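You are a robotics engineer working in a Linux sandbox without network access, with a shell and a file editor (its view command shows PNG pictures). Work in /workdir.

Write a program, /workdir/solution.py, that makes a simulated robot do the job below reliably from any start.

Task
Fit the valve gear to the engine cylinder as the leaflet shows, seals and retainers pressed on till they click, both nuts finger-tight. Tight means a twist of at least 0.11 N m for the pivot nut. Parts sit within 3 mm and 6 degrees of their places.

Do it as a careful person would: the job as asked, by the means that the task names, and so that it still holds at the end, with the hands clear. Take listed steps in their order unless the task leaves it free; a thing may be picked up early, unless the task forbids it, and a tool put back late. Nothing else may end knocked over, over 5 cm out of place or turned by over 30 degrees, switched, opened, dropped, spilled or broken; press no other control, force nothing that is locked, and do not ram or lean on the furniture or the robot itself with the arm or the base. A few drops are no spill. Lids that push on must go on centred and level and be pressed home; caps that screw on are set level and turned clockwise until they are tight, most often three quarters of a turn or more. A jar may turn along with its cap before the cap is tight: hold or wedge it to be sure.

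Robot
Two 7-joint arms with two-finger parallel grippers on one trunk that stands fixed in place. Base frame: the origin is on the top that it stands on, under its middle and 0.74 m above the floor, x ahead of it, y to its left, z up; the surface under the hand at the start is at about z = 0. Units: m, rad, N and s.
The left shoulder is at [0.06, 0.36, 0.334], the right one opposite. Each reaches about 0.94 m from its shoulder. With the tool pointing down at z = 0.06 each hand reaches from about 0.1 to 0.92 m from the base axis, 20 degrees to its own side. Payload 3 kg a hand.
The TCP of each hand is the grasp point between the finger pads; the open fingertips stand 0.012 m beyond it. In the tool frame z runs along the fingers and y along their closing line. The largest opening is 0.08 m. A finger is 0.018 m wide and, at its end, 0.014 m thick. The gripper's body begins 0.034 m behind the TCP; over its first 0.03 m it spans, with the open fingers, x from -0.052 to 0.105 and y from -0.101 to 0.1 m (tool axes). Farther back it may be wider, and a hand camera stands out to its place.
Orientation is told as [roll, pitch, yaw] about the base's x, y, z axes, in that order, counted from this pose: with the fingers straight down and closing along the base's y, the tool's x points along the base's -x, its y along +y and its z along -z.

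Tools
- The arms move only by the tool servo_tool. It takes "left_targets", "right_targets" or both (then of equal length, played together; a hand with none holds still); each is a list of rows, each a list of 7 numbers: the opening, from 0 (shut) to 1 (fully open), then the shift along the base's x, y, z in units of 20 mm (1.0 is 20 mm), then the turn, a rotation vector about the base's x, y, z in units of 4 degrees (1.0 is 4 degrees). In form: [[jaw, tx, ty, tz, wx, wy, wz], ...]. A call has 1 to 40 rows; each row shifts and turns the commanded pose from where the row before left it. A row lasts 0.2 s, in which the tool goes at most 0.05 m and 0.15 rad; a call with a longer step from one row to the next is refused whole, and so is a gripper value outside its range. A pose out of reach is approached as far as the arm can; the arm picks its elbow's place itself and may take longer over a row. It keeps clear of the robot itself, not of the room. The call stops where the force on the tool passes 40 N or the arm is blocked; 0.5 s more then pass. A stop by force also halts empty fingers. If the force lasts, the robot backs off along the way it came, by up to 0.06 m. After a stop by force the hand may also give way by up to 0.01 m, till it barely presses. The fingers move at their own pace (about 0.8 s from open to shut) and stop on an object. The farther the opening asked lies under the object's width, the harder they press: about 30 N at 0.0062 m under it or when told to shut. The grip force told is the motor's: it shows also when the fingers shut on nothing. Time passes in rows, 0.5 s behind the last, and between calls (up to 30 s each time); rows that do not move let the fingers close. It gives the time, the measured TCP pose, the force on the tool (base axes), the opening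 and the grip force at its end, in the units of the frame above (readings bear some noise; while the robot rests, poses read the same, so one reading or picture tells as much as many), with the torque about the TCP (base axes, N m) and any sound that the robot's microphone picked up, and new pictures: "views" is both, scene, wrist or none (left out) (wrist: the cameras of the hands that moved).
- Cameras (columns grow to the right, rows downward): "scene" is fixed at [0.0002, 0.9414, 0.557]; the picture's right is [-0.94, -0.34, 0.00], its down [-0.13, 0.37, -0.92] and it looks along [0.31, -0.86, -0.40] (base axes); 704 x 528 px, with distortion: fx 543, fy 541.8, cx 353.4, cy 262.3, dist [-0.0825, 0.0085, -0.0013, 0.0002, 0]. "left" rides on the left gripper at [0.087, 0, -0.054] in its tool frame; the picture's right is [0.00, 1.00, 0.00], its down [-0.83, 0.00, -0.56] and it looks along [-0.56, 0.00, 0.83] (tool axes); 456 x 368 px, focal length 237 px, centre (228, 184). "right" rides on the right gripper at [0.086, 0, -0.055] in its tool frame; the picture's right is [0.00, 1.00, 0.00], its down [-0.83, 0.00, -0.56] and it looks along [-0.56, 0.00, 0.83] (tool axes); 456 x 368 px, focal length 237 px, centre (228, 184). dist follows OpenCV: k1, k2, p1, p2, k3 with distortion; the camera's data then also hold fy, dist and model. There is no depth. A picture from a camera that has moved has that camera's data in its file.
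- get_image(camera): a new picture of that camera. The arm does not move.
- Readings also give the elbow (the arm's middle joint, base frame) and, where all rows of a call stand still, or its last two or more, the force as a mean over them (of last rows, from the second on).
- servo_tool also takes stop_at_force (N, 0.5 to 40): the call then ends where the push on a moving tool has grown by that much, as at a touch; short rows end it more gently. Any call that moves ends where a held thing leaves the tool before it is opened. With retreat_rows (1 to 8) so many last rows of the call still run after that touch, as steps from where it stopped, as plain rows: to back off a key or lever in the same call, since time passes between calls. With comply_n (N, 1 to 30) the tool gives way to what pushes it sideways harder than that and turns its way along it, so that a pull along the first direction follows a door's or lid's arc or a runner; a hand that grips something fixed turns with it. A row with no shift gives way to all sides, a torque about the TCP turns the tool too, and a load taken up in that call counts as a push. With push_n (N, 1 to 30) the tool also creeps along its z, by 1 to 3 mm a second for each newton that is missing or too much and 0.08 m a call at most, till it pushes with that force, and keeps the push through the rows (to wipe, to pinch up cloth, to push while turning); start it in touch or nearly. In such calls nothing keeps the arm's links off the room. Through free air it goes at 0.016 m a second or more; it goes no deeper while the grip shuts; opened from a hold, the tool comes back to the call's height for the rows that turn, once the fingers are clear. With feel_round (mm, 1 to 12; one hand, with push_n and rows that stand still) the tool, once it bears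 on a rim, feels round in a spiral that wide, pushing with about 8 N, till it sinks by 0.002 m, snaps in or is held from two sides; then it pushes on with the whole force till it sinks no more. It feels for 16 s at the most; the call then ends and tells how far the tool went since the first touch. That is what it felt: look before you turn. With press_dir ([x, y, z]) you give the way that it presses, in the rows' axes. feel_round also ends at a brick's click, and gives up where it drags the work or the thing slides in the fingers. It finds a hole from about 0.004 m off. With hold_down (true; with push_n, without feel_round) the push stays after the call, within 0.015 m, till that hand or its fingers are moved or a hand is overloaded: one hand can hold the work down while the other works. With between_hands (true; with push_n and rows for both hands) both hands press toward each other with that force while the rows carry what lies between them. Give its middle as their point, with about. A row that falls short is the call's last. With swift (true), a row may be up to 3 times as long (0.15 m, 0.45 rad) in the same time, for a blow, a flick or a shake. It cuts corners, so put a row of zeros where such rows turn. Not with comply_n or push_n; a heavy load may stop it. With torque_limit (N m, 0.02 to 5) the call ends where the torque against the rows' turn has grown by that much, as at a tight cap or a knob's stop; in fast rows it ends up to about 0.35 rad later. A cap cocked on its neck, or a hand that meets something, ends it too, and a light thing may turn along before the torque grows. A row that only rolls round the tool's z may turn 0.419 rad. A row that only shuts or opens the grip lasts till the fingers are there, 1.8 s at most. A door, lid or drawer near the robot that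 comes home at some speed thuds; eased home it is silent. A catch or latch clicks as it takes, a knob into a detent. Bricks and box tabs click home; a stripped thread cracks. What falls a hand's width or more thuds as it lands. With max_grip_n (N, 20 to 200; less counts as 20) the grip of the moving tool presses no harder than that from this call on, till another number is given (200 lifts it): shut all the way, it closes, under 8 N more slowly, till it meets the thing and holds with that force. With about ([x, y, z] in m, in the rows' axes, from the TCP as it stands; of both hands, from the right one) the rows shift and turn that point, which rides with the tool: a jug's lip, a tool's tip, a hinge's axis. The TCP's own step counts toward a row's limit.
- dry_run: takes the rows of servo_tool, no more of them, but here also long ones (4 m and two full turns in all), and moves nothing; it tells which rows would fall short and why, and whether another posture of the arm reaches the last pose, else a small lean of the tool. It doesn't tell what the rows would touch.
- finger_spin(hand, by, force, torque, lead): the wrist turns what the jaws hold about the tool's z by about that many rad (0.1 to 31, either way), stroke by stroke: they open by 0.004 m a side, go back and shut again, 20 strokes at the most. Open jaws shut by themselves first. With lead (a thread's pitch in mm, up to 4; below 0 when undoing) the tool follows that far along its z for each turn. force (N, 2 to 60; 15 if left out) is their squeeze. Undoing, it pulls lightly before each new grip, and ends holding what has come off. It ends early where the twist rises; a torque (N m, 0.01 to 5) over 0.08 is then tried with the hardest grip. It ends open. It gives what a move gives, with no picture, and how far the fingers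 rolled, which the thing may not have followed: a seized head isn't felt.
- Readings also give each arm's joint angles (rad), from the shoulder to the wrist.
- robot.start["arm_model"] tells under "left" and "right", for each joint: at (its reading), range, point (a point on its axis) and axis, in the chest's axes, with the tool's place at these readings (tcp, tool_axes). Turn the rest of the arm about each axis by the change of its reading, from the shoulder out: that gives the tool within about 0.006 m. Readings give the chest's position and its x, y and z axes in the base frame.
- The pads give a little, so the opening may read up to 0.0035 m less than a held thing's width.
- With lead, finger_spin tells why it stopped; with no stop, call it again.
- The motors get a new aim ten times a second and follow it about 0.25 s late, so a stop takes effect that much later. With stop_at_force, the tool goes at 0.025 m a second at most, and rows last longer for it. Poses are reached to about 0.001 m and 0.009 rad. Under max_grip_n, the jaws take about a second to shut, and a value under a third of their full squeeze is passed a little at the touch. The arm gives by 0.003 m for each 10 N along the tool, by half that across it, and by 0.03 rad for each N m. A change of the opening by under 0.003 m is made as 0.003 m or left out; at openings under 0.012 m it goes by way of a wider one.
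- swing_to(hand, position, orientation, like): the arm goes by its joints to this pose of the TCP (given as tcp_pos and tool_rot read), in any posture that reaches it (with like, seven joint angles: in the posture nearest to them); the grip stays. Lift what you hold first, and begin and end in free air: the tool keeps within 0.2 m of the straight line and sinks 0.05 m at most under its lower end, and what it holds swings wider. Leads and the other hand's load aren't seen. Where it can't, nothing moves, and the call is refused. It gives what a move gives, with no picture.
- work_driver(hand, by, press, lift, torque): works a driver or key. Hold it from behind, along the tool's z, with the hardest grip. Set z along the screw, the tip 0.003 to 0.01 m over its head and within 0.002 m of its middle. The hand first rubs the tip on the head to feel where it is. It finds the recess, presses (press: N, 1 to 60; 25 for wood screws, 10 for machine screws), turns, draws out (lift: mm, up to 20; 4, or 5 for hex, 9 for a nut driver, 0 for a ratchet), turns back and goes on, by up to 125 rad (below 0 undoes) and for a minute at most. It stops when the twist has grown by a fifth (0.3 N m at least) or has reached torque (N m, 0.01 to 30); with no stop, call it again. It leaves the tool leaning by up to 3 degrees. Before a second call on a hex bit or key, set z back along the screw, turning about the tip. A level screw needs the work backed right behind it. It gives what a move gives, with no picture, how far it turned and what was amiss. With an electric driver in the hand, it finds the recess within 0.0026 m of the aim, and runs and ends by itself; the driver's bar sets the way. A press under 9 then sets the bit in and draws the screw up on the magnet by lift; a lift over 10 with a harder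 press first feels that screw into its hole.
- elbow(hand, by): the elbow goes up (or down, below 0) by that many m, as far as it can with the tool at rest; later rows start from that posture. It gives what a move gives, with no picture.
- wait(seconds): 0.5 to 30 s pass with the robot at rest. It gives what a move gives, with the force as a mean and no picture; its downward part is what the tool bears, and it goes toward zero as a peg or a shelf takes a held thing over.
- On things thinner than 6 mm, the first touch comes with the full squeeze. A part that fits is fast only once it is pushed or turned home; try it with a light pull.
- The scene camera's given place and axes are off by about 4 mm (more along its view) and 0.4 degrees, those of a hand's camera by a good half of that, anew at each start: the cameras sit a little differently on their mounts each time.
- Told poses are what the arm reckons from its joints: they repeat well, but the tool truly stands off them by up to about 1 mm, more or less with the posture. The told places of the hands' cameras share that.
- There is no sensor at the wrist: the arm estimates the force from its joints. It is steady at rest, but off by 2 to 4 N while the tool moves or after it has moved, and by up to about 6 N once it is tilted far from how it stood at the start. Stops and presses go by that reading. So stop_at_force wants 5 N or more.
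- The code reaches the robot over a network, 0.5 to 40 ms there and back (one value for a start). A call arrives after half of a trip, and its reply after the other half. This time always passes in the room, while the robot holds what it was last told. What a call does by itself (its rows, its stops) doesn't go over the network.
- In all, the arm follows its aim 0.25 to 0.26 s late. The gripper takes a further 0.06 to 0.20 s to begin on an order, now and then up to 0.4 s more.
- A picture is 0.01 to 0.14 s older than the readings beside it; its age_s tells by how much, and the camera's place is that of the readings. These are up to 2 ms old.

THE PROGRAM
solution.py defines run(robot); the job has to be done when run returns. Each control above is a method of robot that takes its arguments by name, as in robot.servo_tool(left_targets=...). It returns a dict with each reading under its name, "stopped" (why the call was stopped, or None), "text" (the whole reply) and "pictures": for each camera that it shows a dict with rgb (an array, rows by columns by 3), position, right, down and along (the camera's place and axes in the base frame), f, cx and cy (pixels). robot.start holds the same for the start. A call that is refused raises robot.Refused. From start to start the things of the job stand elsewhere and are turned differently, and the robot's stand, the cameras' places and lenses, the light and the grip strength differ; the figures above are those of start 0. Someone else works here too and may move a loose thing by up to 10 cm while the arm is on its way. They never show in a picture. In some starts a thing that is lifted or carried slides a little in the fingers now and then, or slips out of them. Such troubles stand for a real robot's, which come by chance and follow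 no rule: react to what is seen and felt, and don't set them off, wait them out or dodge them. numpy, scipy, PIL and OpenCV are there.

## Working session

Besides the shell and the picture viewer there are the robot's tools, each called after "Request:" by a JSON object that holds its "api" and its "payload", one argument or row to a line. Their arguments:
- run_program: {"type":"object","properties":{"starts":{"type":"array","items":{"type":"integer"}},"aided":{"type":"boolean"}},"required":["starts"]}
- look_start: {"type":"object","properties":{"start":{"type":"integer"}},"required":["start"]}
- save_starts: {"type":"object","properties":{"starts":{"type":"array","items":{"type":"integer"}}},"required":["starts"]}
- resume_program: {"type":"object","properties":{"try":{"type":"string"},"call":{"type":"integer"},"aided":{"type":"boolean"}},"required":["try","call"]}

Start 0 reads:
t: 0.0
left_tcp_pos: [0.4633, 0.4935, 0.3993]
left_tool_rot: [0.0, 0.0, 0.0]
left_force: [0.0, 0.0, 0.0]
left_wrist_torque: [0.0, 0.0, 0.0]
left_grip_width: 0.08
left_gripper_force: 0.1
left_joint angles: [-0.293, -0.419, -0.023, 2.328, -0.009, 1.23, -0.311]
left_elbow: [0.0089, 0.346, 0.6559]
right_tcp_pos: [0.5588, 0.0268, 0.3481]
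right_tool_rot: [0.0, 0.0, 0.0]
right_force: [0.0, 0.0, 0.0]
right_wrist_torque: [0.0, 0.0, 0.0]
right_grip_width: 0.08
right_gripper_force: 0.0
right_joint angles: [0.609, 0.243, 0.056, 1.707, -0.014, 1.19, 0.668]
right_elbow: [0.1848, -0.267, 0.621]
chest position: [0.0002, -0.0, 0.334]
chest axes: [[1.0, 0.0, 0.0], [0.0, 1.0, 0.0], [0.0, 0.0, 1.0]]
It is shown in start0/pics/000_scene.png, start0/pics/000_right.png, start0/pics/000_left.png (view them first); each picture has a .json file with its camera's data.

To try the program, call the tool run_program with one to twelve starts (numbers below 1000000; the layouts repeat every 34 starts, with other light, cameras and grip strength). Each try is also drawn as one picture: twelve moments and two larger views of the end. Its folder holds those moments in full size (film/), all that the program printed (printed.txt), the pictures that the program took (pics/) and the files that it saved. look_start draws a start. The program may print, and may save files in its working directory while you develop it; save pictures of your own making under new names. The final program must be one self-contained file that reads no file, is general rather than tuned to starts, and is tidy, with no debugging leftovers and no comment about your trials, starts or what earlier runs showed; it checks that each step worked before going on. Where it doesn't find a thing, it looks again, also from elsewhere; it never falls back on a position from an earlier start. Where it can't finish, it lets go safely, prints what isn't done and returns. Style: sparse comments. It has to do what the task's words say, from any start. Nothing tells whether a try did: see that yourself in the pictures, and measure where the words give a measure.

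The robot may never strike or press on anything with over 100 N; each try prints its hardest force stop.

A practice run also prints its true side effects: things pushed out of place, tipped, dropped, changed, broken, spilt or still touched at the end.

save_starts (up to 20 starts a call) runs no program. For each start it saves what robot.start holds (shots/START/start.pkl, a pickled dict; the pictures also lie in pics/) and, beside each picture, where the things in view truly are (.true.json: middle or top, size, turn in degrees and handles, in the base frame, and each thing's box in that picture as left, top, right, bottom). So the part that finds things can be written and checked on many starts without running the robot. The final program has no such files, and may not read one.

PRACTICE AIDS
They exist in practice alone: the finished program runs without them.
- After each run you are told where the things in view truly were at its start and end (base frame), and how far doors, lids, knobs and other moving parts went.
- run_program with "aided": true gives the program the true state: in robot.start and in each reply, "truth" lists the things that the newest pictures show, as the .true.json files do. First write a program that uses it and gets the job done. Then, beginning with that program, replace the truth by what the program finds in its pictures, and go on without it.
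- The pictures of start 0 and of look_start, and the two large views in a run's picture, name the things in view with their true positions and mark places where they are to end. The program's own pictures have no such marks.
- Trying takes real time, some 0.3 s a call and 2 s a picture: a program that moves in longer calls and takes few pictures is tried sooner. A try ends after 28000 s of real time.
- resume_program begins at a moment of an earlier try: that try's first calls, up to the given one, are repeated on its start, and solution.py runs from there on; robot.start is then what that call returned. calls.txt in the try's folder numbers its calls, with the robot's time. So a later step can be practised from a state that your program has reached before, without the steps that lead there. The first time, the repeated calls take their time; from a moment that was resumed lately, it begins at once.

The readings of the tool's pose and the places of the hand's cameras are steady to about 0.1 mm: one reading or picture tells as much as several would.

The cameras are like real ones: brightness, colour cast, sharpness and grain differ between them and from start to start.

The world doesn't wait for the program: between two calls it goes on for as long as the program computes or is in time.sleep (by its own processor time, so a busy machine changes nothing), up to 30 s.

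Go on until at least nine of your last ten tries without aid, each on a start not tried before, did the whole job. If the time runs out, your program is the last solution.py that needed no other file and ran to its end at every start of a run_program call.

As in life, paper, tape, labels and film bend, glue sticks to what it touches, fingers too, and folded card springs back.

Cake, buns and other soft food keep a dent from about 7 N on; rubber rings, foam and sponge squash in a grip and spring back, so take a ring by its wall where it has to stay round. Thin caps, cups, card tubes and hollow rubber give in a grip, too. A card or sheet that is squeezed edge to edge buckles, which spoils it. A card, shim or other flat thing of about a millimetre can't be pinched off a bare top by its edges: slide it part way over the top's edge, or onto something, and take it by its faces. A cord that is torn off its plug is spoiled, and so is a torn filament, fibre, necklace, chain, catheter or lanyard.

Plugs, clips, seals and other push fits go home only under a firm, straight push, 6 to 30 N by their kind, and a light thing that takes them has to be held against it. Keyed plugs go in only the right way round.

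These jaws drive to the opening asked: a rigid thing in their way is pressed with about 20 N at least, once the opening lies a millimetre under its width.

```bash
cd /workdir; ls -laR . | head -50; cat start0/pics/*.json; nproc; free -g; python3 -c "import cv2, numpy, scipy; print(cv2.__version__, numpy.__version__, scipy.__version__)"; pip list 2>/dev/null
```

```text
.:
total 16
drwxr-xr-x  4 agent agent 4096 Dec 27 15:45 .
drwxr-xr-x 22 root  root  4096 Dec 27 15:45 ..
drwxr-xr-x  2 agent agent 4096 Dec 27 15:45 pics
drwxr-xr-x  3 agent agent 4096 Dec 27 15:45 start0

./pics:
total 8
drwxr-xr-x 2 agent agent 4096 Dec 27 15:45 .
drwxr-xr-x 4 agent agent 4096 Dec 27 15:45 ..

./start0:
total 12
drwxr-xr-x 3 agent agent 4096 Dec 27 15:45 .
drwxr-xr-x 4 agent agent 4096 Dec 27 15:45 ..
drwxr-xr-x 2 agent agent 4096 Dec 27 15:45 pics

./start0/pics:
total 1016
drwxr-xr-x 2 agent agent   4096 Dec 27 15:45 .
drwxr-xr-x 3 agent agent   4096 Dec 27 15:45 ..
-rw-r--r-- 1 agent agent    196 Jan  1  1970 000_left.json
-rw-r--r-- 1 agent agent 232523 Jan  1  1970 000_left.png
-rw-r--r-- 1 agent agent    196 Jan  1  1970 000_right.json
-rw-r--r-- 1 agent agent 213116 Jan  1  1970 000_right.png
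-rw-r--r-- 1 agent agent    275 Jan  1  1970 000_scene.json
-rw-r--r-- 1 agent agent 569224 Jan  1  1970 000_scene.png
{"position": [0.3758, 0.4934, 0.4539], "right": [-0.0005, 1.0, -0.0002], "down": [0.8272, 0.0005, 0.5619], "along": [0.5619, 0.0002, -0.8272], "f": 236.7, "cx": 228.0, "cy": 184.0, "age_s": 0.029}{"position": [0.4734, 0.026, 0.4029], "right": [-0.0003, 1.0, -0.0003], "down": [0.8276, 0.0004, 0.5612], "along": [0.5612, -0.0001, -0.8276], "f": 236.7, "cx": 228.0, "cy": 184.0, "age_s": 0.049}{"position": [0.0002, 0.9414, 0.557], "right": [-0.9415, -0.337, 0.0], "down": [-0.1335, 0.373, -0.9182], "along": [0.3094, -0.8645, -0.3961], "f": 543.0, "cx": 353.4, "cy": 262.3, "fy": 541.8, "dist": [-0.0825, 0.0085, -0.0013, 0.0002, 0], "model": "radial", "age_s": 0.125}2
               total        used        free      shared  buff/cache   available
Mem:               3           0           3           0           0           3
Swap:              0           0           0
4.12.0 2.3.5 1.16.1
```

View /workdir/start0/pics/000_scene.png

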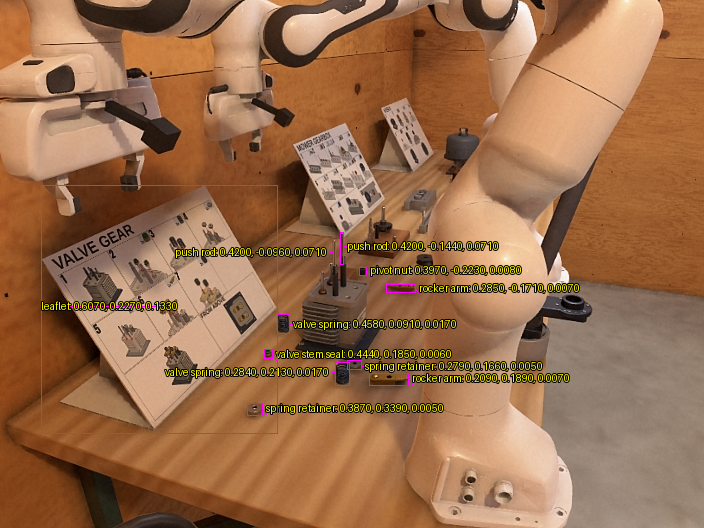

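View /workdir/start0/pics/000_right.png

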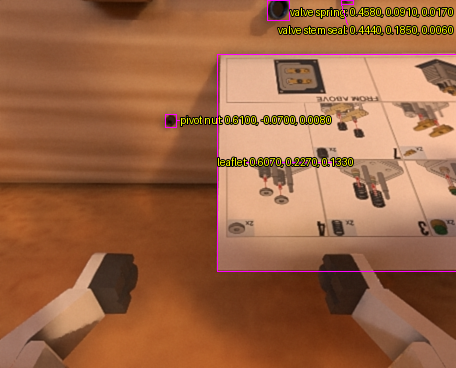

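View /workdir/start0/pics/000_left.png

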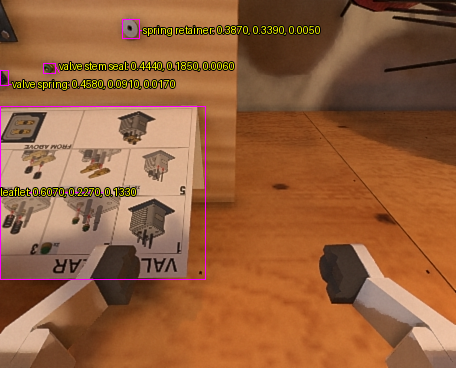

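Request:
{"api": "save_starts", "payload": {
  "starts": [0,1,2,3,4,5,6,7,8,9,10,11,12,13,14,15,16,17,18,19]
}}

```text
shots/0: start.pkl, pics/000_scene.true.json, pics/000_right.true.json, pics/000_left.true.json
shots/1: start.pkl, pics/000_scene.true.json, pics/000_right.true.json, pics/000_left.true.json
shots/2: start.pkl, pics/000_scene.true.json, pics/000_right.true.json, pics/000_left.true.json
shots/3: start.pkl, pics/000_scene.true.json, pics/000_right.true.json, pics/000_left.true.json
shots/4: start.pkl, pics/000_scene.true.json, pics/000_right.true.json, pics/000_left.true.json
shots/5: start.pkl, pics/000_scene.true.json, pics/000_right.true.json, pics/000_left.true.json
shots/6: start.pkl, pics/000_scene.true.json, pics/000_right.true.json, pics/000_left.true.json
shots/7: start.pkl, pics/000_scene.true.json, pics/000_right.true.json, pics/000_left.true.json
shots/8: start.pkl, pics/000_scene.true.json, pics/000_right.true.json, pics/000_left.true.json
shots/9: start.pkl, pics/000_scene.true.json, pics/000_right.true.json, pics/000_left.true.json
shots/10: start.pkl, pics/000_scene.true.json, pics/000_right.true.json, pics/000_left.true.json
shots/11: start.pkl, pics/000_scene.true.json, pics/000_right.true.json, pics/000_left.true.json
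shots/12: start.pkl, pics/000_scene.true.json, pics/000_right.true.json, pics/000_left.true.json
shots/13: start.pkl, pics/000_scene.true.json, pics/000_right.true.json, pics/000_left.true.json
shots/14: start.pkl, pics/000_scene.true.json, pics/000_right.true.json, pics/000_left.true.json
shots/15: start.pkl, pics/000_scene.true.json, pics/000_right.true.json, pics/000_left.true.json
shots/16: start.pkl, pics/000_scene.true.json, pics/000_right.true.json, pics/000_left.true.json
shots/17: start.pkl, pics/000_scene.true.json, pics/000_right.true.json, pics/000_left.true.json
shots/18: start.pkl, pics/000_scene.true.json, pics/000_right.true.json, pics/000_left.true.json
shots/19: start.pkl, pics/000_scene.true.json, pics/000_right.true.json, pics/000_left.true.json
```

Request:
{"api": "look_start", "payload": {
  "start": 1
}}

```text
t: 0.0
left_tcp_pos: [0.4482, 0.4733, 0.3978]
left_tool_rot: [0.0, 0.0, 0.0]
left_force: [0.0, 0.0, 0.0]
left_wrist_torque: [0.0, 0.0, 0.0]
left_grip_width: 0.0799
left_gripper_force: 0.2
left_joint angles: [-0.234, -0.483, -0.044, 2.386, -0.021, 1.237, -0.265]
left_elbow: [-0.0132, 0.3459, 0.652]
right_tcp_pos: [0.6199, 0.0233, 0.3343]
right_tool_rot: [0.0, 0.0, 0.002]
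right_force: [0.0, 0.0, 0.0]
right_wrist_torque: [0.0, 0.0, 0.0]
right_grip_width: 0.0799
right_gripper_force: 0.0
right_joint angles: [0.532, 0.408, 0.084, 1.503, -0.037, 1.232, 0.62]
right_elbow: [0.2298, -0.2518, 0.5908]
chest position: [0.0, -0.0, 0.334]
chest axes: [[1.0, 0.0, 0.0], [0.0, 1.0, 0.0], [0.0, 0.0, 1.0]]
pictures: runs/002_start1/pics/000_scene.png, runs/002_start1/pics/000_right.png, runs/002_start1/pics/000_left.png
```

```bash
cd /workdir; ls -R shots/0; for f in shots/0/pics/*.true.json; do echo $f; cat $f; echo; done; python3 -c "
import pickle
d=pickle.load(open('shots/0/start.pkl','rb'))
for k,v in d.items():
    if k=='pictures':
        for c,p in v.items(): print(c,{a:(b if a!='rgb' else b.shape) for a,b in p.items()})
    else: print(k,repr(v))
"
```

```text
shots/0:
pics
start.pkl

shots/0/pics:
000_left.json
000_left.png
000_left.true.json
000_right.json
000_right.png
000_right.true.json
000_scene.json
000_scene.png
000_scene.true.json
shots/0/pics/000_left.true.json
{"time_s": 0.0, "things": [{"name": "valve spring", "centre": [0.284, 0.213, 0.017], "size": [0.024, 0.024, 0.033], "yaw": -29.0, "tilt": 0, "foot_top_z": [0.0, 0.033]}, {"name": "push rod", "centre": [0.42, -0.096, 0.071], "size": [0.006, 0.006, 0.129], "yaw": -90.0, "tilt": 0, "foot_top_z": [0.006, 0.135]}, {"name": "rocker arm", "centre": [0.209, 0.189, 0.007], "size": [0.018, 0.066, 0.015], "yaw": 110.0, "tilt": 0, "foot_top_z": [0.0, 0.015]}, {"name": "valve spring", "centre": [0.458, 0.091, 0.017], "size": [0.024, 0.024, 0.033], "yaw": 137.0, "tilt": 0, "foot_top_z": [0.0, 0.033], "box": [0, 70, 8, 85]}, {"name": "push rod", "centre": [0.42, -0.144, 0.071], "size": [0.006, 0.006, 0.129], "yaw": -90.0, "tilt": 0, "foot_top_z": [0.006, 0.135]}, {"name": "rocker arm", "centre":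 [0.285, -0.171, 0.007], "size": [0.018, 0.066, 0.015], "yaw": -77.0, "tilt": 0, "foot_top_z": [0.0, 0.015]}, {"name": "spring retainer", "centre": [0.387, 0.339, 0.005], "size": [0.025, 0.025, 0.009], "yaw": 29.0, "tilt": 0, "foot_top_z": [0.0, 0.009], "box": [122, 19, 139, 38]}, {"name": "pivot nut", "centre": [0.397, -0.223, 0.008], "size": [0.016, 0.018, 0.016], "yaw": 70.0, "tilt": 0, "foot_top_z": [0.0, 0.016]}, {"name": "valve stem seal", "centre": [0.444, 0.185, 0.006], "size": [0.015, 0.015, 0.011], "yaw": 10.0, "tilt": 0, "foot_top_z": [0.0, 0.011], "box": [43, 63, 55, 73]}, {"name": "spring retainer", "centre": [0.279, 0.166, 0.005], "size": [0.025, 0.025, 0.009], "yaw": 3.0, "tilt": 0, "foot_top_z": [0.0, 0.009]}, {"name": "pivot nut", "centre": [0.61, -0.07, 0.008], "size": [0.016, 0.018, 0.016], "yaw": 98.0, "tilt": 0, "foot_top_z": [0.0, 0.016]}, {"name": "leaflet", "centre": [0.607, 0.227, 0.133], "size": [0.42, 0.193, 0.265], "yaw": -89.0, "tilt": 0, "foot_top_z": [0.0, 0.265], "box": [0, 106, 205, 279]}]}
shots/0/pics/000_right.true.json
{"time_s": 0.0, "things": [{"name": "valve spring", "centre": [0.284, 0.213, 0.017], "size": [0.024, 0.024, 0.033], "yaw": -29.0, "tilt": 0, "foot_top_z": [0.0, 0.033]}, {"name": "push rod", "centre": [0.42, -0.096, 0.071], "size": [0.006, 0.006, 0.129], "yaw": -90.0, "tilt": 0, "foot_top_z": [0.006, 0.135]}, {"name": "rocker arm", "centre": [0.209, 0.189, 0.007], "size": [0.018, 0.066, 0.015], "yaw": 110.0, "tilt": 0, "foot_top_z": [0.0, 0.015]}, {"name": "valve spring", "centre": [0.458, 0.091, 0.017], "size": [0.024, 0.024, 0.033], "yaw": 137.0, "tilt": 0, "foot_top_z": [0.0, 0.033], "box": [267, 0, 289, 20]}, {"name": "push rod", "centre": [0.42, -0.144, 0.071], "size": [0.006, 0.006, 0.129], "yaw": -90.0, "tilt": 0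, "foot_top_z": [0.006, 0.135]}, {"name": "rocker arm", "centre": [0.285, -0.171, 0.007], "size": [0.018, 0.066, 0.015], "yaw": -77.0, "tilt": 0, "foot_top_z": [0.0, 0.015]}, {"name": "spring retainer", "centre": [0.387, 0.339, 0.005], "size": [0.025, 0.025, 0.009], "yaw": 29.0, "tilt": 0, "foot_top_z": [0.0, 0.009]}, {"name": "pivot nut", "centre": [0.397, -0.223, 0.008], "size": [0.016, 0.018, 0.016], "yaw": 70.0, "tilt": 0, "foot_top_z": [0.0, 0.016]}, {"name": "valve stem seal", "centre": [0.444, 0.185, 0.006], "size": [0.015, 0.015, 0.011], "yaw": 10.0, "tilt": 0, "foot_top_z": [0.0, 0.011], "box": [341, 0, 353, 4]}, {"name": "spring retainer", "centre": [0.279, 0.166, 0.005], "size": [0.025, 0.025, 0.009], "yaw": 3.0, "tilt": 0, "foot_top_z": [0.0, 0.009]}, {"name": "pivot nut", "centre": [0.61, -0.07, 0.008], "size": [0.016, 0.018, 0.016], "yaw": 98.0, "tilt": 0, "foot_top_z": [0.0, 0.016], "box": [165, 114, 176, 127]}, {"name": "leaflet", "centre": [0.607, 0.227, 0.133], "size": [0.42, 0.193, 0.265], "yaw": -89.0, "tilt": 0, "foot_top_z": [0.0, 0.265], "box": [217, 54, 456, 271]}]}
shots/0/pics/000_scene.true.json
{"time_s": 0.0, "things": [{"name": "valve spring", "centre": [0.284, 0.213, 0.017], "size": [0.024, 0.024, 0.033], "yaw": -29.0, "tilt": 0, "foot_top_z": [0.0, 0.033], "box": [335, 362, 349, 385]}, {"name": "push rod", "centre": [0.42, -0.096, 0.071], "size": [0.006, 0.006, 0.129], "yaw": -90.0, "tilt": 0, "foot_top_z": [0.006, 0.135], "box": [333, 239, 335, 265]}, {"name": "rocker arm", "centre": [0.209, 0.189, 0.007], "size": [0.018, 0.066, 0.015], "yaw": 110.0, "tilt": 0, "foot_top_z": [0.0, 0.015], "box": [369, 373, 408, 385]}, {"name": "valve spring", "centre": [0.458, 0.091, 0.017], "size": [0.024, 0.024, 0.033], "yaw": 137.0, "tilt": 0, "foot_top_z":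 [0.0, 0.033], "box": [277, 314, 289, 333]}, {"name": "push rod", "centre": [0.42, -0.144, 0.071], "size": [0.006, 0.006, 0.129], "yaw": -90.0, "tilt": 0, "foot_top_z": [0.006, 0.135], "box": [340, 232, 343, 264]}, {"name": "rocker arm", "centre": [0.285, -0.171, 0.007], "size": [0.018, 0.066, 0.015], "yaw": -77.0, "tilt": 0, "foot_top_z": [0.0, 0.015], "box": [386, 284, 415, 292]}, {"name": "spring retainer", "centre": [0.387, 0.339, 0.005], "size": [0.025, 0.025, 0.009], "yaw": 29.0, "tilt": 0, "foot_top_z": [0.0, 0.009], "box": [247, 403, 262, 415]}, {"name": "pivot nut", "centre": [0.397, -0.223, 0.008], "size": [0.016, 0.018, 0.016], "yaw": 70.0, "tilt": 0, "foot_top_z": [0.0, 0.016], "box": [359, 267, 366, 275]}, {"name": "valve stem seal", "centre": [0.444, 0.185, 0.006], "size": [0.015, 0.015, 0.011], "yaw": 10.0, "tilt": 0, "foot_top_z": [0.0, 0.011], "box": [264, 349, 272, 358]}, {"name": "spring retainer", "centre": [0.279, 0.166, 0.005], "size": [0.025, 0.025, 0.009], "yaw": 3.0, "tilt": 0, "foot_top_z": [0.0, 0.009], "box": [347, 360, 361, 369]}, {"name": "pivot nut", "centre": [0.61, -0.07, 0.008], "size": [0.016, 0.018, 0.016], "yaw": 98.0, "tilt": 0, "foot_top_z": [0.0, 0.016]}, {"name": "leaflet", "centre": [0.607, 0.227, 0.133], "size": [0.42, 0.193, 0.265], "yaw": -89.0, "tilt": 0, "foot_top_z": [0.0, 0.265], "box": [41, 185, 277, 433]}]}
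stopped None
text 't: 0.0\nleft_tcp_pos: [0.4633, 0.4935, 0.3993]\nleft_tool_rot: [0.0, 0.0, 0.0]\nleft_force: [0.0, 0.0, 0.0]\nleft_wrist_torque: [0.0, 0.0, 0.0]\nleft_grip_width: 0.08\nleft_gripper_force: 0.1\nleft_joint angles: [-0.293, -0.419, -0.023, 2.328, -0.009, 1.23, -0.311]\nleft_elbow: [0.0089, 0.346, 0.6559]\nright_tcp_pos: [0.5588, 0.0268, 0.3481]\nright_tool_rot: [0.0, 0.0, 0.0]\nright_force: [0.0, 0.0, 0.0]\nright_wrist_torque: [0.0, 0.0, 0.0]\nright_grip_width: 0.08\nright_gripper_force: 0.0\nright_joint angles: [0.609, 0.243, 0.056, 1.707, -0.014, 1.19, 0.668]\nright_elbow: [0.1848, -0.267, 0.621]\nchest position: [0.0002, -0.0, 0.334]\nchest axes: [[1.0, 0.0, 0.0], [0.0, 1.0, 0.0], [0.0, 0.0, 1.0]]'
t 0.0
left_tcp_pos [0.4633, 0.4935, 0.3993]
left_tool_rot [0.0, 0.0, 0.0]
left_force [0.0, 0.0, 0.0]
left_wrist_torque [0.0, 0.0, 0.0]
left_grip_width 0.08
left_gripper_force 0.1
left_joint angles [-0.293, -0.419, -0.023, 2.328, -0.009, 1.23, -0.311]
left_elbow [0.0089, 0.346, 0.6559]
right_tcp_pos [0.5588, 0.0268, 0.3481]
right_tool_rot [0.0, 0.0, 0.0]
right_force [0.0, 0.0, 0.0]
right_wrist_torque [0.0, 0.0, 0.0]
right_grip_width 0.08
right_gripper_force 0.0
right_joint angles [0.609, 0.243, 0.056, 1.707, -0.014, 1.19, 0.668]
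right_elbow [0.1848, -0.267, 0.621]
chest position [0.0002, -0.0, 0.334]
chest axes [[1.0, 0.0, 0.0], [0.0, 1.0, 0.0], [0.0, 0.0, 1.0]]
scene {'position': array([2.000e-04, 9.414e-01, 5.570e-01]), 'right': array([-0.9415, -0.337 ,  0.    ]), 'down': array([-0.1335,  0.373 , -0.9182]), 'along': array([ 0.3094, -0.8645, -0.3961]), 'f': 543.0, 'cx': 353.4, 'cy': 262.3, 'fy': 541.8, 'dist': array([-0.0825,  0.0085, -0.0013,  0.0002,  0.    ]), 'model': 'radial', 'age_s': 0.125, 'rgb': (528, 704, 3)}
right {'position': array([0.4734, 0.026 , 0.4029]), 'right': array([-3.e-04,  1.e+00, -3.e-04]), 'down': array([8.276e-01, 4.000e-04, 5.612e-01]), 'along': array([ 5.612e-01, -1.000e-04, -8.276e-01]), 'f': 236.7, 'cx': 228.0, 'cy': 184.0, 'age_s': 0.049, 'rgb': (368, 456, 3)}
left {'position': array([0.3758, 0.4934, 0.4539]), 'right': array([-5.e-04,  1.e+00, -2.e-04]), 'down': array([8.272e-01, 5.000e-04, 5.619e-01]), 'along': array([ 5.619e-01,  2.000e-04, -8.272e-01]), 'f': 236.7, 'cx': 228.0, 'cy': 184.0, 'age_s': 0.029, 'rgb': (368, 456, 3)}
arm_model {'left': {'at': [-0.29391, -0.41818, -0.02251, 2.32827, -0.0096, 1.23081, -0.31137], 'range': [[-2.86234, 2.86234], [-1.72788, 1.72788], [-2.86234, 2.86234], [0.10472, 3.03687], [-2.86234, 2.86234], [-0.57596, 3.12414], [-3.64774, 2.07694]], 'point': [[0.06, 0.36, 0.0], [0.06, 0.36, 0.0], [-0.0628, 0.3228, 0.2888], [0.0088, 0.3464, 0.3223], [0.3794, 0.4665, 0.2723], [0.3794, 0.4665, 0.2723], [0.4632, 0.4935, 0.1653]], 'axis': [[0.0, 0.0, -1.0], [-0.2897, 0.9571, 0.0], [0.3887, 0.1177, -0.9138], [-0.3093, 0.9509, -0.0091], [-0.8977, -0.2888, 0.3329], [-0.3063, 0.9519, -0.0002], [-0.0006, 0.0, 1.0]], 'slides': [False, False, False, False, False, False, False], 'tcp': [0.4633, 0.4935, 0.0653], 'tool_axes': [[-1.0, 0.0001, -0.0006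], [0.0001, 1.0, 0.0], [0.0006, 0.0, -1.0]]}, 'right': {'at': [0.60999, 0.24347, 0.05498, 1.70746, -0.01396, 1.19119, 0.66881], 'range': [[-2.86234, 2.86234], [-1.72788, 1.72788], [-2.86234, 2.86234], [0.10472, 3.03687], [-2.86234, 2.86234], [-0.57596, 3.12414], [-3.64774, 2.07694]], 'point': [[0.06, -0.36, 0.0], [0.06, -0.36, 0.0], [0.1224, -0.3164, 0.3067], [0.1854, -0.2669, 0.2869], [0.4899, -0.0277, 0.2211], [0.4899, -0.0277, 0.2211], [0.559, 0.0268, 0.1141]], 'axis': [[0.0, 0.0, 1.0], [-0.5728, 0.8197, 0.0], [0.1976, 0.1381, 0.9705], [-0.6157, 0.7879, 0.0133], [0.7287, 0.5758, -0.3707], [-0.6199, 0.7847, 0.0002], [-0.0002, 0.0001, -1.0]], 'slides': [False, False, False, False, False, False, False], 'tcp': [0.5589, 0.0269, 0.0141], 'tool_axes': [[-1.0, 0.0002, 0.0002], [0.0002, 1.0, 0.0001], [-0.0002, 0.0001, -1.0]]}}
```

View /workdir/runs/002_start1/pics/000_scene.png

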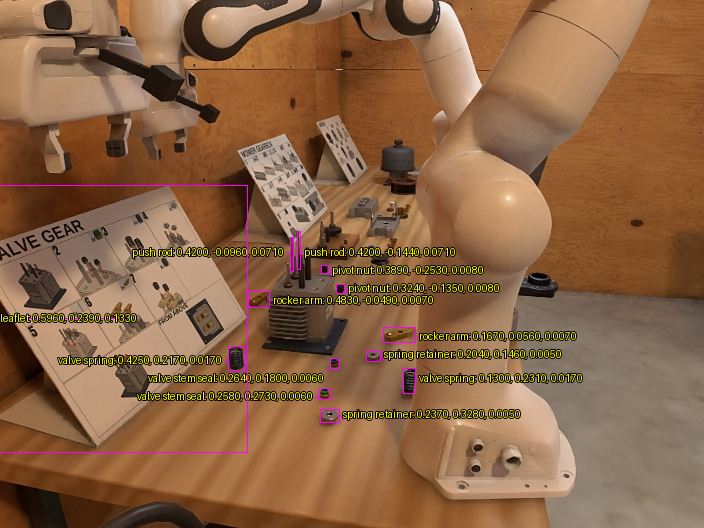

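```bash
cd /workdir; mkdir -p tools v; cat > tools/lay.py <<'E'
import json,glob,pickle,sys
import numpy as np
for s in range(20):
    d=pickle.load(open(f'shots/{s}/start.pkl','rb'))
    t=json.load(open(f'shots/{s}/pics/000_scene.true.json'))['things']
    print(s,d['left_tcp_pos'],d['right_tcp_pos'],d['chest position'], np.round(d['pictures']['scene']['position'],3))
    for x in sorted(t,key=lambda x:x['name']):
        print('    ',x['name'],x['centre'],x['size'],x['yaw'],x['tilt'],[k for k in x if k not in('name','centre','size','yaw','tilt','foot_top_z','box')])
E
python3 tools/lay.py | head -120
python3 -c "
import pickle,cv2
d=pickle.load(open('shots/0/start.pkl','rb'))
im=d['pictures']['scene']['rgb'][:,:,::-1]
cv2.imwrite('v/a.png',cv2.resize(im[170:450,30:450],None,fx=3.5,fy=3.5,interpolation=cv2.INTER_CUBIC))
"
```

```text
0 [0.4633, 0.4935, 0.3993] [0.5588, 0.0268, 0.3481] [0.0002, -0.0, 0.334] [0.    0.941 0.557]
     leaflet [0.607, 0.227, 0.133] [0.42, 0.193, 0.265] -89.0 0 []
     pivot nut [0.397, -0.223, 0.008] [0.016, 0.018, 0.016] 70.0 0 []
     pivot nut [0.61, -0.07, 0.008] [0.016, 0.018, 0.016] 98.0 0 []
     push rod [0.42, -0.096, 0.071] [0.006, 0.006, 0.129] -90.0 0 []
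     push rod [0.42, -0.144, 0.071] [0.006, 0.006, 0.129] -90.0 0 []
     rocker arm [0.209, 0.189, 0.007] [0.018, 0.066, 0.015] 110.0 0 []
     rocker arm [0.285, -0.171, 0.007] [0.018, 0.066, 0.015] -77.0 0 []
     spring retainer [0.387, 0.339, 0.005] [0.025, 0.025, 0.009] 29.0 0 []
     spring retainer [0.279, 0.166, 0.005] [0.025, 0.025, 0.009] 3.0 0 []
     valve spring [0.284, 0.213, 0.017] [0.024, 0.024, 0.033] -29.0 0 []
     valve spring [0.458, 0.091, 0.017] [0.024, 0.024, 0.033] 137.0 0 []
     valve stem seal [0.444, 0.185, 0.006] [0.015, 0.015, 0.011] 10.0 0 []
1 [0.4482, 0.4733, 0.3978] [0.6199, 0.0233, 0.3343] [0.0, -0.0, 0.334] [0.081 0.956 0.471]
     leaflet [0.596, 0.239, 0.133] [0.42, 0.193, 0.265] -97.0 0 []
     pivot nut [0.389, -0.253, 0.008] [0.016, 0.018, 0.016] 20.0 0 []
     pivot nut [0.324, -0.135, 0.008] [0.016, 0.018, 0.016] 161.0 0 []
     push rod [0.42, -0.096, 0.071] [0.006, 0.006, 0.129] -90.0 0 []
     push rod [0.42, -0.144, 0.071] [0.006, 0.006, 0.129] -90.0 0 []
     rocker arm [0.483, -0.049, 0.007] [0.018, 0.066, 0.015] 169.0 0 []
     rocker arm [0.167, 0.056, 0.007] [0.018, 0.066, 0.015] 130.0 0 []
     spring retainer [0.237, 0.328, 0.005] [0.025, 0.025, 0.009] -42.0 0 []
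     spring retainer [0.204, 0.146, 0.005] [0.025, 0.025, 0.009] -121.0 0 []
     valve spring [0.425, 0.217, 0.017] [0.024, 0.024, 0.033] 41.0 0 []
     valve spring [0.13, 0.231, 0.017] [0.024, 0.024, 0.033] -54.0 0 []
     valve stem seal [0.258, 0.273, 0.006] [0.015, 0.015, 0.011] 25.0 0 []
     valve stem seal [0.264, 0.18, 0.006] [0.015, 0.015, 0.011] 167.0 0 []
2 [0.398, 0.3943, 0.4084] [0.4852, 0.0059, 0.4154] [0.0001, 0.0, 0.3341] [0.022 0.878 0.426]
     leaflet [0.609, 0.073, 0.133] [0.42, 0.193, 0.265] -89.0 0 []
     pivot nut [0.25, -0.103, 0.008] [0.016, 0.018, 0.016] -6.0 0 []
     pivot nut [0.318, -0.061, 0.008] [0.016, 0.018, 0.016] 134.0 0 []
     push rod [0.42, -0.096, 0.071] [0.006, 0.006, 0.129] -90.0 0 []
     push rod [0.42, -0.144, 0.071] [0.006, 0.006, 0.129] -90.0 0 []
     rocker arm [0.233, 0.205, 0.007] [0.018, 0.066, 0.015] 101.0 0 []
     rocker arm [0.299, -0.211, 0.007] [0.018, 0.066, 0.015] 175.0 0 []
     spring retainer [0.367, 0.262, 0.005] [0.025, 0.025, 0.009] 90.0 0 []
     spring retainer [0.147, 0.225, 0.005] [0.025, 0.025, 0.009] -169.0 0 []
     valve spring [0.205, 0.056, 0.017] [0.024, 0.024, 0.033] -165.0 0 []
     valve spring [0.382, 0.218, 0.017] [0.024, 0.024, 0.033] -10.0 0 []
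     valve stem seal [0.241, 0.005, 0.006] [0.015, 0.015, 0.011] 149.0 0 []
     valve stem seal [0.345, 0.193, 0.006] [0.015, 0.015, 0.011] -4.0 0 []
3 [0.3691, 0.5611, 0.4083] [0.4816, 0.0609, 0.3979] [-0.0001, 0.0, 0.334] [-0.048  0.934  0.58 ]
     leaflet [0.625, 0.19, 0.133] [0.42, 0.193, 0.265] -92.0 0 []
     pivot nut [0.34, -0.294, 0.008] [0.016, 0.018, 0.016] -71.0 0 []
     push rod [0.42, -0.096, 0.071] [0.006, 0.006, 0.129] -90.0 0 []
     push rod [0.42, -0.144, 0.071] [0.006, 0.006, 0.129] -90.0 0 []
     rocker arm [0.227, 0.187, 0.007] [0.018, 0.066, 0.015] 119.0 0 []
     spring retainer [0.217, 0.103, 0.005] [0.025, 0.025, 0.009] 22.0 0 []
     spring retainer [0.445, 0.173, 0.005] [0.025, 0.025, 0.009] -39.0 0 []
     valve spring [0.396, 0.286, 0.017] [0.024, 0.024, 0.033] 69.0 0 []
     valve spring [0.27, 0.288, 0.017] [0.024, 0.024, 0.033] -43.0 0 []
     valve stem seal [0.244, 0.374, 0.006] [0.015, 0.015, 0.011] -169.0 0 []
4 [0.4534, 0.5138, 0.3319] [0.477, 0.09, 0.4203] [0.0, 0.0001, 0.3342] [-0.088  1.103  0.511]
     dowel pin [0.372, -0.075, 0.023] [0.01, 0.01, 0.021] -90.0 0 []
     input shaft [0.425, -0.075, 0.052] [0.027, 0.027, 0.091] -90.0 0 []
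     leaflet [0.625, 0.508, 0.133] [0.42, 0.193, 0.265] -88.0 0 []
     pivot nut [0.549, 0.161, 0.008] [0.016, 0.018, 0.016] -123.0 0 []
     pivot nut [0.226, 0.302, 0.008] [0.016, 0.018, 0.016] 136.0 0 []
     push rod [0.42, 0.204, 0.071] [0.006, 0.006, 0.129] -90.0 0 []
     push rod [0.42, 0.156, 0.071] [0.006, 0.006, 0.129] -90.0 0 []
     rocker arm [0.324, 0.223, 0.007] [0.018, 0.066, 0.015] -158.0 0 []
     spring retainer [0.314, 0.688, 0.005] [0.025, 0.025, 0.009] -118.0 0 []
     spring retainer [0.236, 0.358, 0.005] [0.025, 0.025, 0.009] 43.0 0 []
     valve spring [0.254, 0.672, 0.017] [0.024, 0.024, 0.033] -131.0 0 []
     valve spring [0.419, 0.506, 0.017] [0.024, 0.024, 0.033] -100.0 0 []
     valve stem seal [0.447, 0.286, 0.006] [0.015, 0.015, 0.011] -157.0 0 []
     valve stem seal [0.492, 0.299, 0.006] [0.015, 0.015, 0.011] 30.0 0 []
5 [0.3118, 0.469, 0.3433] [0.5169, 0.0904, 0.4155] [-0.0, -0.0, 0.3339] [0.059 0.936 0.502]
     leaflet [0.62, 0.18, 0.133] [0.42, 0.193, 0.265] -90.0 0 []
     pivot nut [0.221, -0.014, 0.008] [0.016, 0.018, 0.016] 1.0 0 []
     pivot nut [0.173, -0.056, 0.008] [0.016, 0.018, 0.016] -38.0 0 []
     push rod [0.42, -0.096, 0.071] [0.006, 0.006, 0.129] -90.0 0 []
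     push rod [0.42, -0.144, 0.071] [0.006, 0.006, 0.129] -90.0 0 []
     rocker arm [0.316, -0.274, 0.007] [0.018, 0.066, 0.015] -55.0 0 []
     rocker arm [0.476, 0.168, 0.007] [0.018, 0.066, 0.015] -46.0 0 []
     spring retainer [0.369, 0.332, 0.005] [0.025, 0.025, 0.009] 71.0 0 []
     valve spring [0.302, 0.277, 0.017] [0.024, 0.024, 0.033] -40.0 0 []
     valve spring [0.306, -0.053, 0.017] [0.024, 0.024, 0.033] -47.0 0 []
     valve stem seal [0.272, 0.395, 0.006] [0.015, 0.015, 0.011] -75.0 0 []
6 [0.5225, 0.3326, 0.4216] [0.5432, -0.0879, 0.315] [0.0001, -0.0, 0.334] [ 0.117 -0.031  1.025]
     dowel pin [0.372, -0.375, 0.023] [0.01, 0.01, 0.021] -90.0 0 []
     input shaft [0.425, -0.375, 0.052] [0.027, 0.027, 0.091] -90.0 0 []
     leaflet [0.61, 0.128, 0.133] [0.42, 0.193, 0.265] -85.0 0 []
     pivot nut [0.069, -0.105, 0.008] [0.016, 0.018, 0.016] 54.0 0 []
     pivot nut [0.119, 0.024, 0.008] [0.016, 0.018, 0.016] 161.0 0 []
     push rod [0.42, -0.096, 0.071] [0.006, 0.006, 0.129] -90.0 0 []
     push rod [0.42, -0.144, 0.071] [0.006, 0.006, 0.129] -90.0 0 []
     rocker arm [0.449, 0.117, 0.007] [0.018, 0.066, 0.015] 38.0 0 []
     rocker arm [0.273, -0.123, 0.007] [0.018, 0.066, 0.015] -116.0 0 []
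     spring retainer [0.196, 0.086, 0.005] [0.025, 0.025, 0.009] 42.0 0 []
     spring retainer [0.386, 0.227, 0.005] [0.025, 0.025, 0.009] -89.0 0 []
     valve spring [0.405, -0.034, 0.017] [0.024, 0.024, 0.033] 51.0 0 []
     valve spring [0.345, -0.023, 0.017] [0.024, 0.024, 0.033] -68.0 0 []
     valve stem seal [0.424, 0.265, 0.006] [0.015, 0.015, 0.011] -138.0 0 []
     valve stem seal [0.41, 0.188, 0.006] [0.015, 0.015, 0.011] 49.0 0 []
7 [0.3635, 0.454, 0.4131] [0.481, 0.0636, 0.4] [-0.0001, -0.0001, 0.334] [0.003 0.942 0.436]
     leaflet [0.621, 0.256, 0.133] [0.42, 0.193, 0.265] -87.0 0 []
     pivot nut [0.314, -0.199, 0.008] [0.016, 0.018, 0.016] 35.0 0 []
     pivot nut [0.453, 0.15, 0.008] [0.016, 0.018, 0.016] -77.0 0 []
     push rod [0.42, -0.046, 0.071] [0.006, 0.006, 0.129] -90.0 0 []
     push rod [0.42, -0.094, 0.071] [0.006, 0.006, 0.129] -90.0 0 []
     rocker arm [0.26, -0.107, 0.007] [0.018, 0.066, 0.015] 56.0 0 []
     rocker arm [0.461, 0.015, 0.007] [0.018, 0.066, 0.015] 118.0 0 []
     spring retainer [0.423, 0.336, 0.005] [0.025, 0.025, 0.009] -152.0 0 []
     spring retainer [0.44, 0.237, 0.005] [0.025, 0.025, 0.009] 33.0 0 []
     valve spring [0.312, 0.037, 0.017] [0.024, 0.024, 0.033] 178.0 0 []
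     valve spring [0.188, 0.132, 0.017] [0.024, 0.024, 0.033] -78.0 0 []
     valve stem seal [0.448, 0.387, 0.006] [0.015, 0.015, 0.011] 144.0 0 []
     valve stem seal [0.21, 0.187, 0.006] [0.015, 0.015, 0.011] 110.0 0 []
8 [0.4321, 0.5144, 0.3911] [0.5239, 0.0365, 0.3834] [-0.0001, -0.0, 0.3339] [0.044 0.008 1.108]
     leaflet [0.603, 0.127, 0.133] [0.42, 0.193, 0.265] -94.0 0 []
     pivot nut [0.195, 0.004, 0.008] [0.016, 0.018, 0.016] 129.0 0 []
     pivot nut [0.249, -0.012, 0.008] [0.016, 0.018, 0.016] 53.0 0 []
     push rod [0.42, -0.046, 0.071] [0.006, 0.006, 0.129] -90.0 0 []
     push rod [0.42, -0.094, 0.071] [0.006, 0.006, 0.129] -90.0 0 []
     rocker arm [0.415, 0.013, 0.007] [0.018, 0.066, 0.015] -27.0 0 []
     rocker arm [0.378, -0.183, 0.007] [0.018, 0.066, 0.015] 59.0 0 []
     spring retainer [0.216, 0.244, 0.005] [0.025, 0.025, 0.009] -67.0 0 []
     spring retainer [0.201, 0.449, 0.005] [0.025, 0.025, 0.009] 153.0 0 []
     valve spring [0.124, 0.089, 0.017] [0.024, 0.024, 0.033] -14.0 0 []Exception ignored on flushing sys.stdout:
BrokenPipeError: [Errno 32] Broken pipe
```

View /workdir/v/a.png

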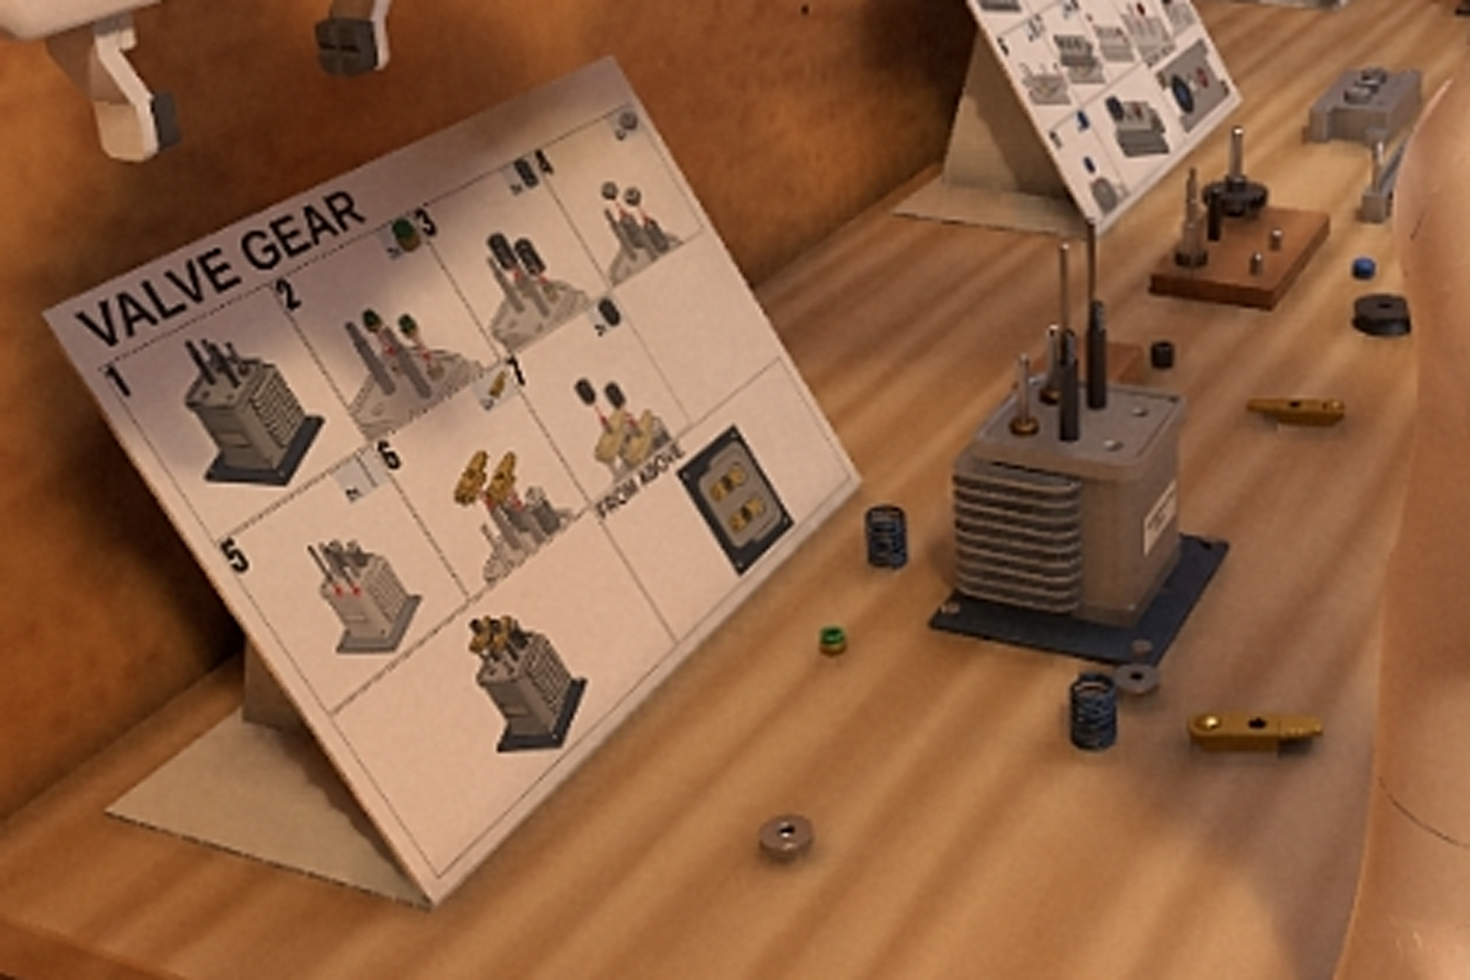

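Request:
{"api": "save_starts", "payload": {
  "starts": [20,21,22,23,24,25,26,27,28,29,30,31,32,33]
}}

```text
shots/20: start.pkl, pics/000_scene.true.json, pics/000_right.true.json, pics/000_left.true.json
shots/21: start.pkl, pics/000_scene.true.json, pics/000_right.true.json, pics/000_left.true.json
shots/22: start.pkl, pics/000_scene.true.json, pics/000_right.true.json, pics/000_left.true.json
shots/23: start.pkl, pics/000_scene.true.json, pics/000_right.true.json, pics/000_left.true.json
shots/24: start.pkl, pics/000_scene.true.json, pics/000_right.true.json, pics/000_left.true.json
shots/25: start.pkl, pics/000_scene.true.json, pics/000_right.true.json, pics/000_left.true.json
shots/26: start.pkl, pics/000_scene.true.json, pics/000_right.true.json, pics/000_left.true.json
shots/27: start.pkl, pics/000_scene.true.json, pics/000_right.true.json, pics/000_left.true.json
shots/28: start.pkl, pics/000_scene.true.json, pics/000_right.true.json, pics/000_left.true.json
shots/29: start.pkl, pics/000_scene.true.json, pics/000_right.true.json, pics/000_left.true.json
shots/30: start.pkl, pics/000_scene.true.json, pics/000_right.true.json, pics/000_left.true.json
shots/31: start.pkl, pics/000_scene.true.json, pics/000_right.true.json, pics/000_left.true.json
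shots/32: start.pkl, pics/000_scene.true.json, pics/000_right.true.json, pics/000_left.true.json
shots/33: start.pkl, pics/000_scene.true.json, pics/000_right.true.json, pics/000_left.true.json
```

```bash
cd /workdir; cat > tools/mont.py <<'E'
import pickle,cv2,numpy as np
for k,rng in enumerate([range(0,12),range(12,24),range(24,34)]):
    ims=[]
    for s in rng:
        d=pickle.load(open(f'shots/{s}/start.pkl','rb'))
        im=np.ascontiguousarray(d['pictures']['scene']['rgb'][:,:,::-1])
        im=cv2.resize(im,(528,396),interpolation=cv2.INTER_AREA)
        cv2.putText(im,str(s),(5,30),0,1,(0,255,255),2)
        ims.append(im)
    while len(ims)<12: ims.append(np.zeros_like(ims[0]))
    cv2.imwrite(f'v/m{k}.png',np.vstack([np.hstack(ims[i*3:i*3+3]) for i in range(4)]))
E
python3 tools/mont.py
```

```text
(no output)
```

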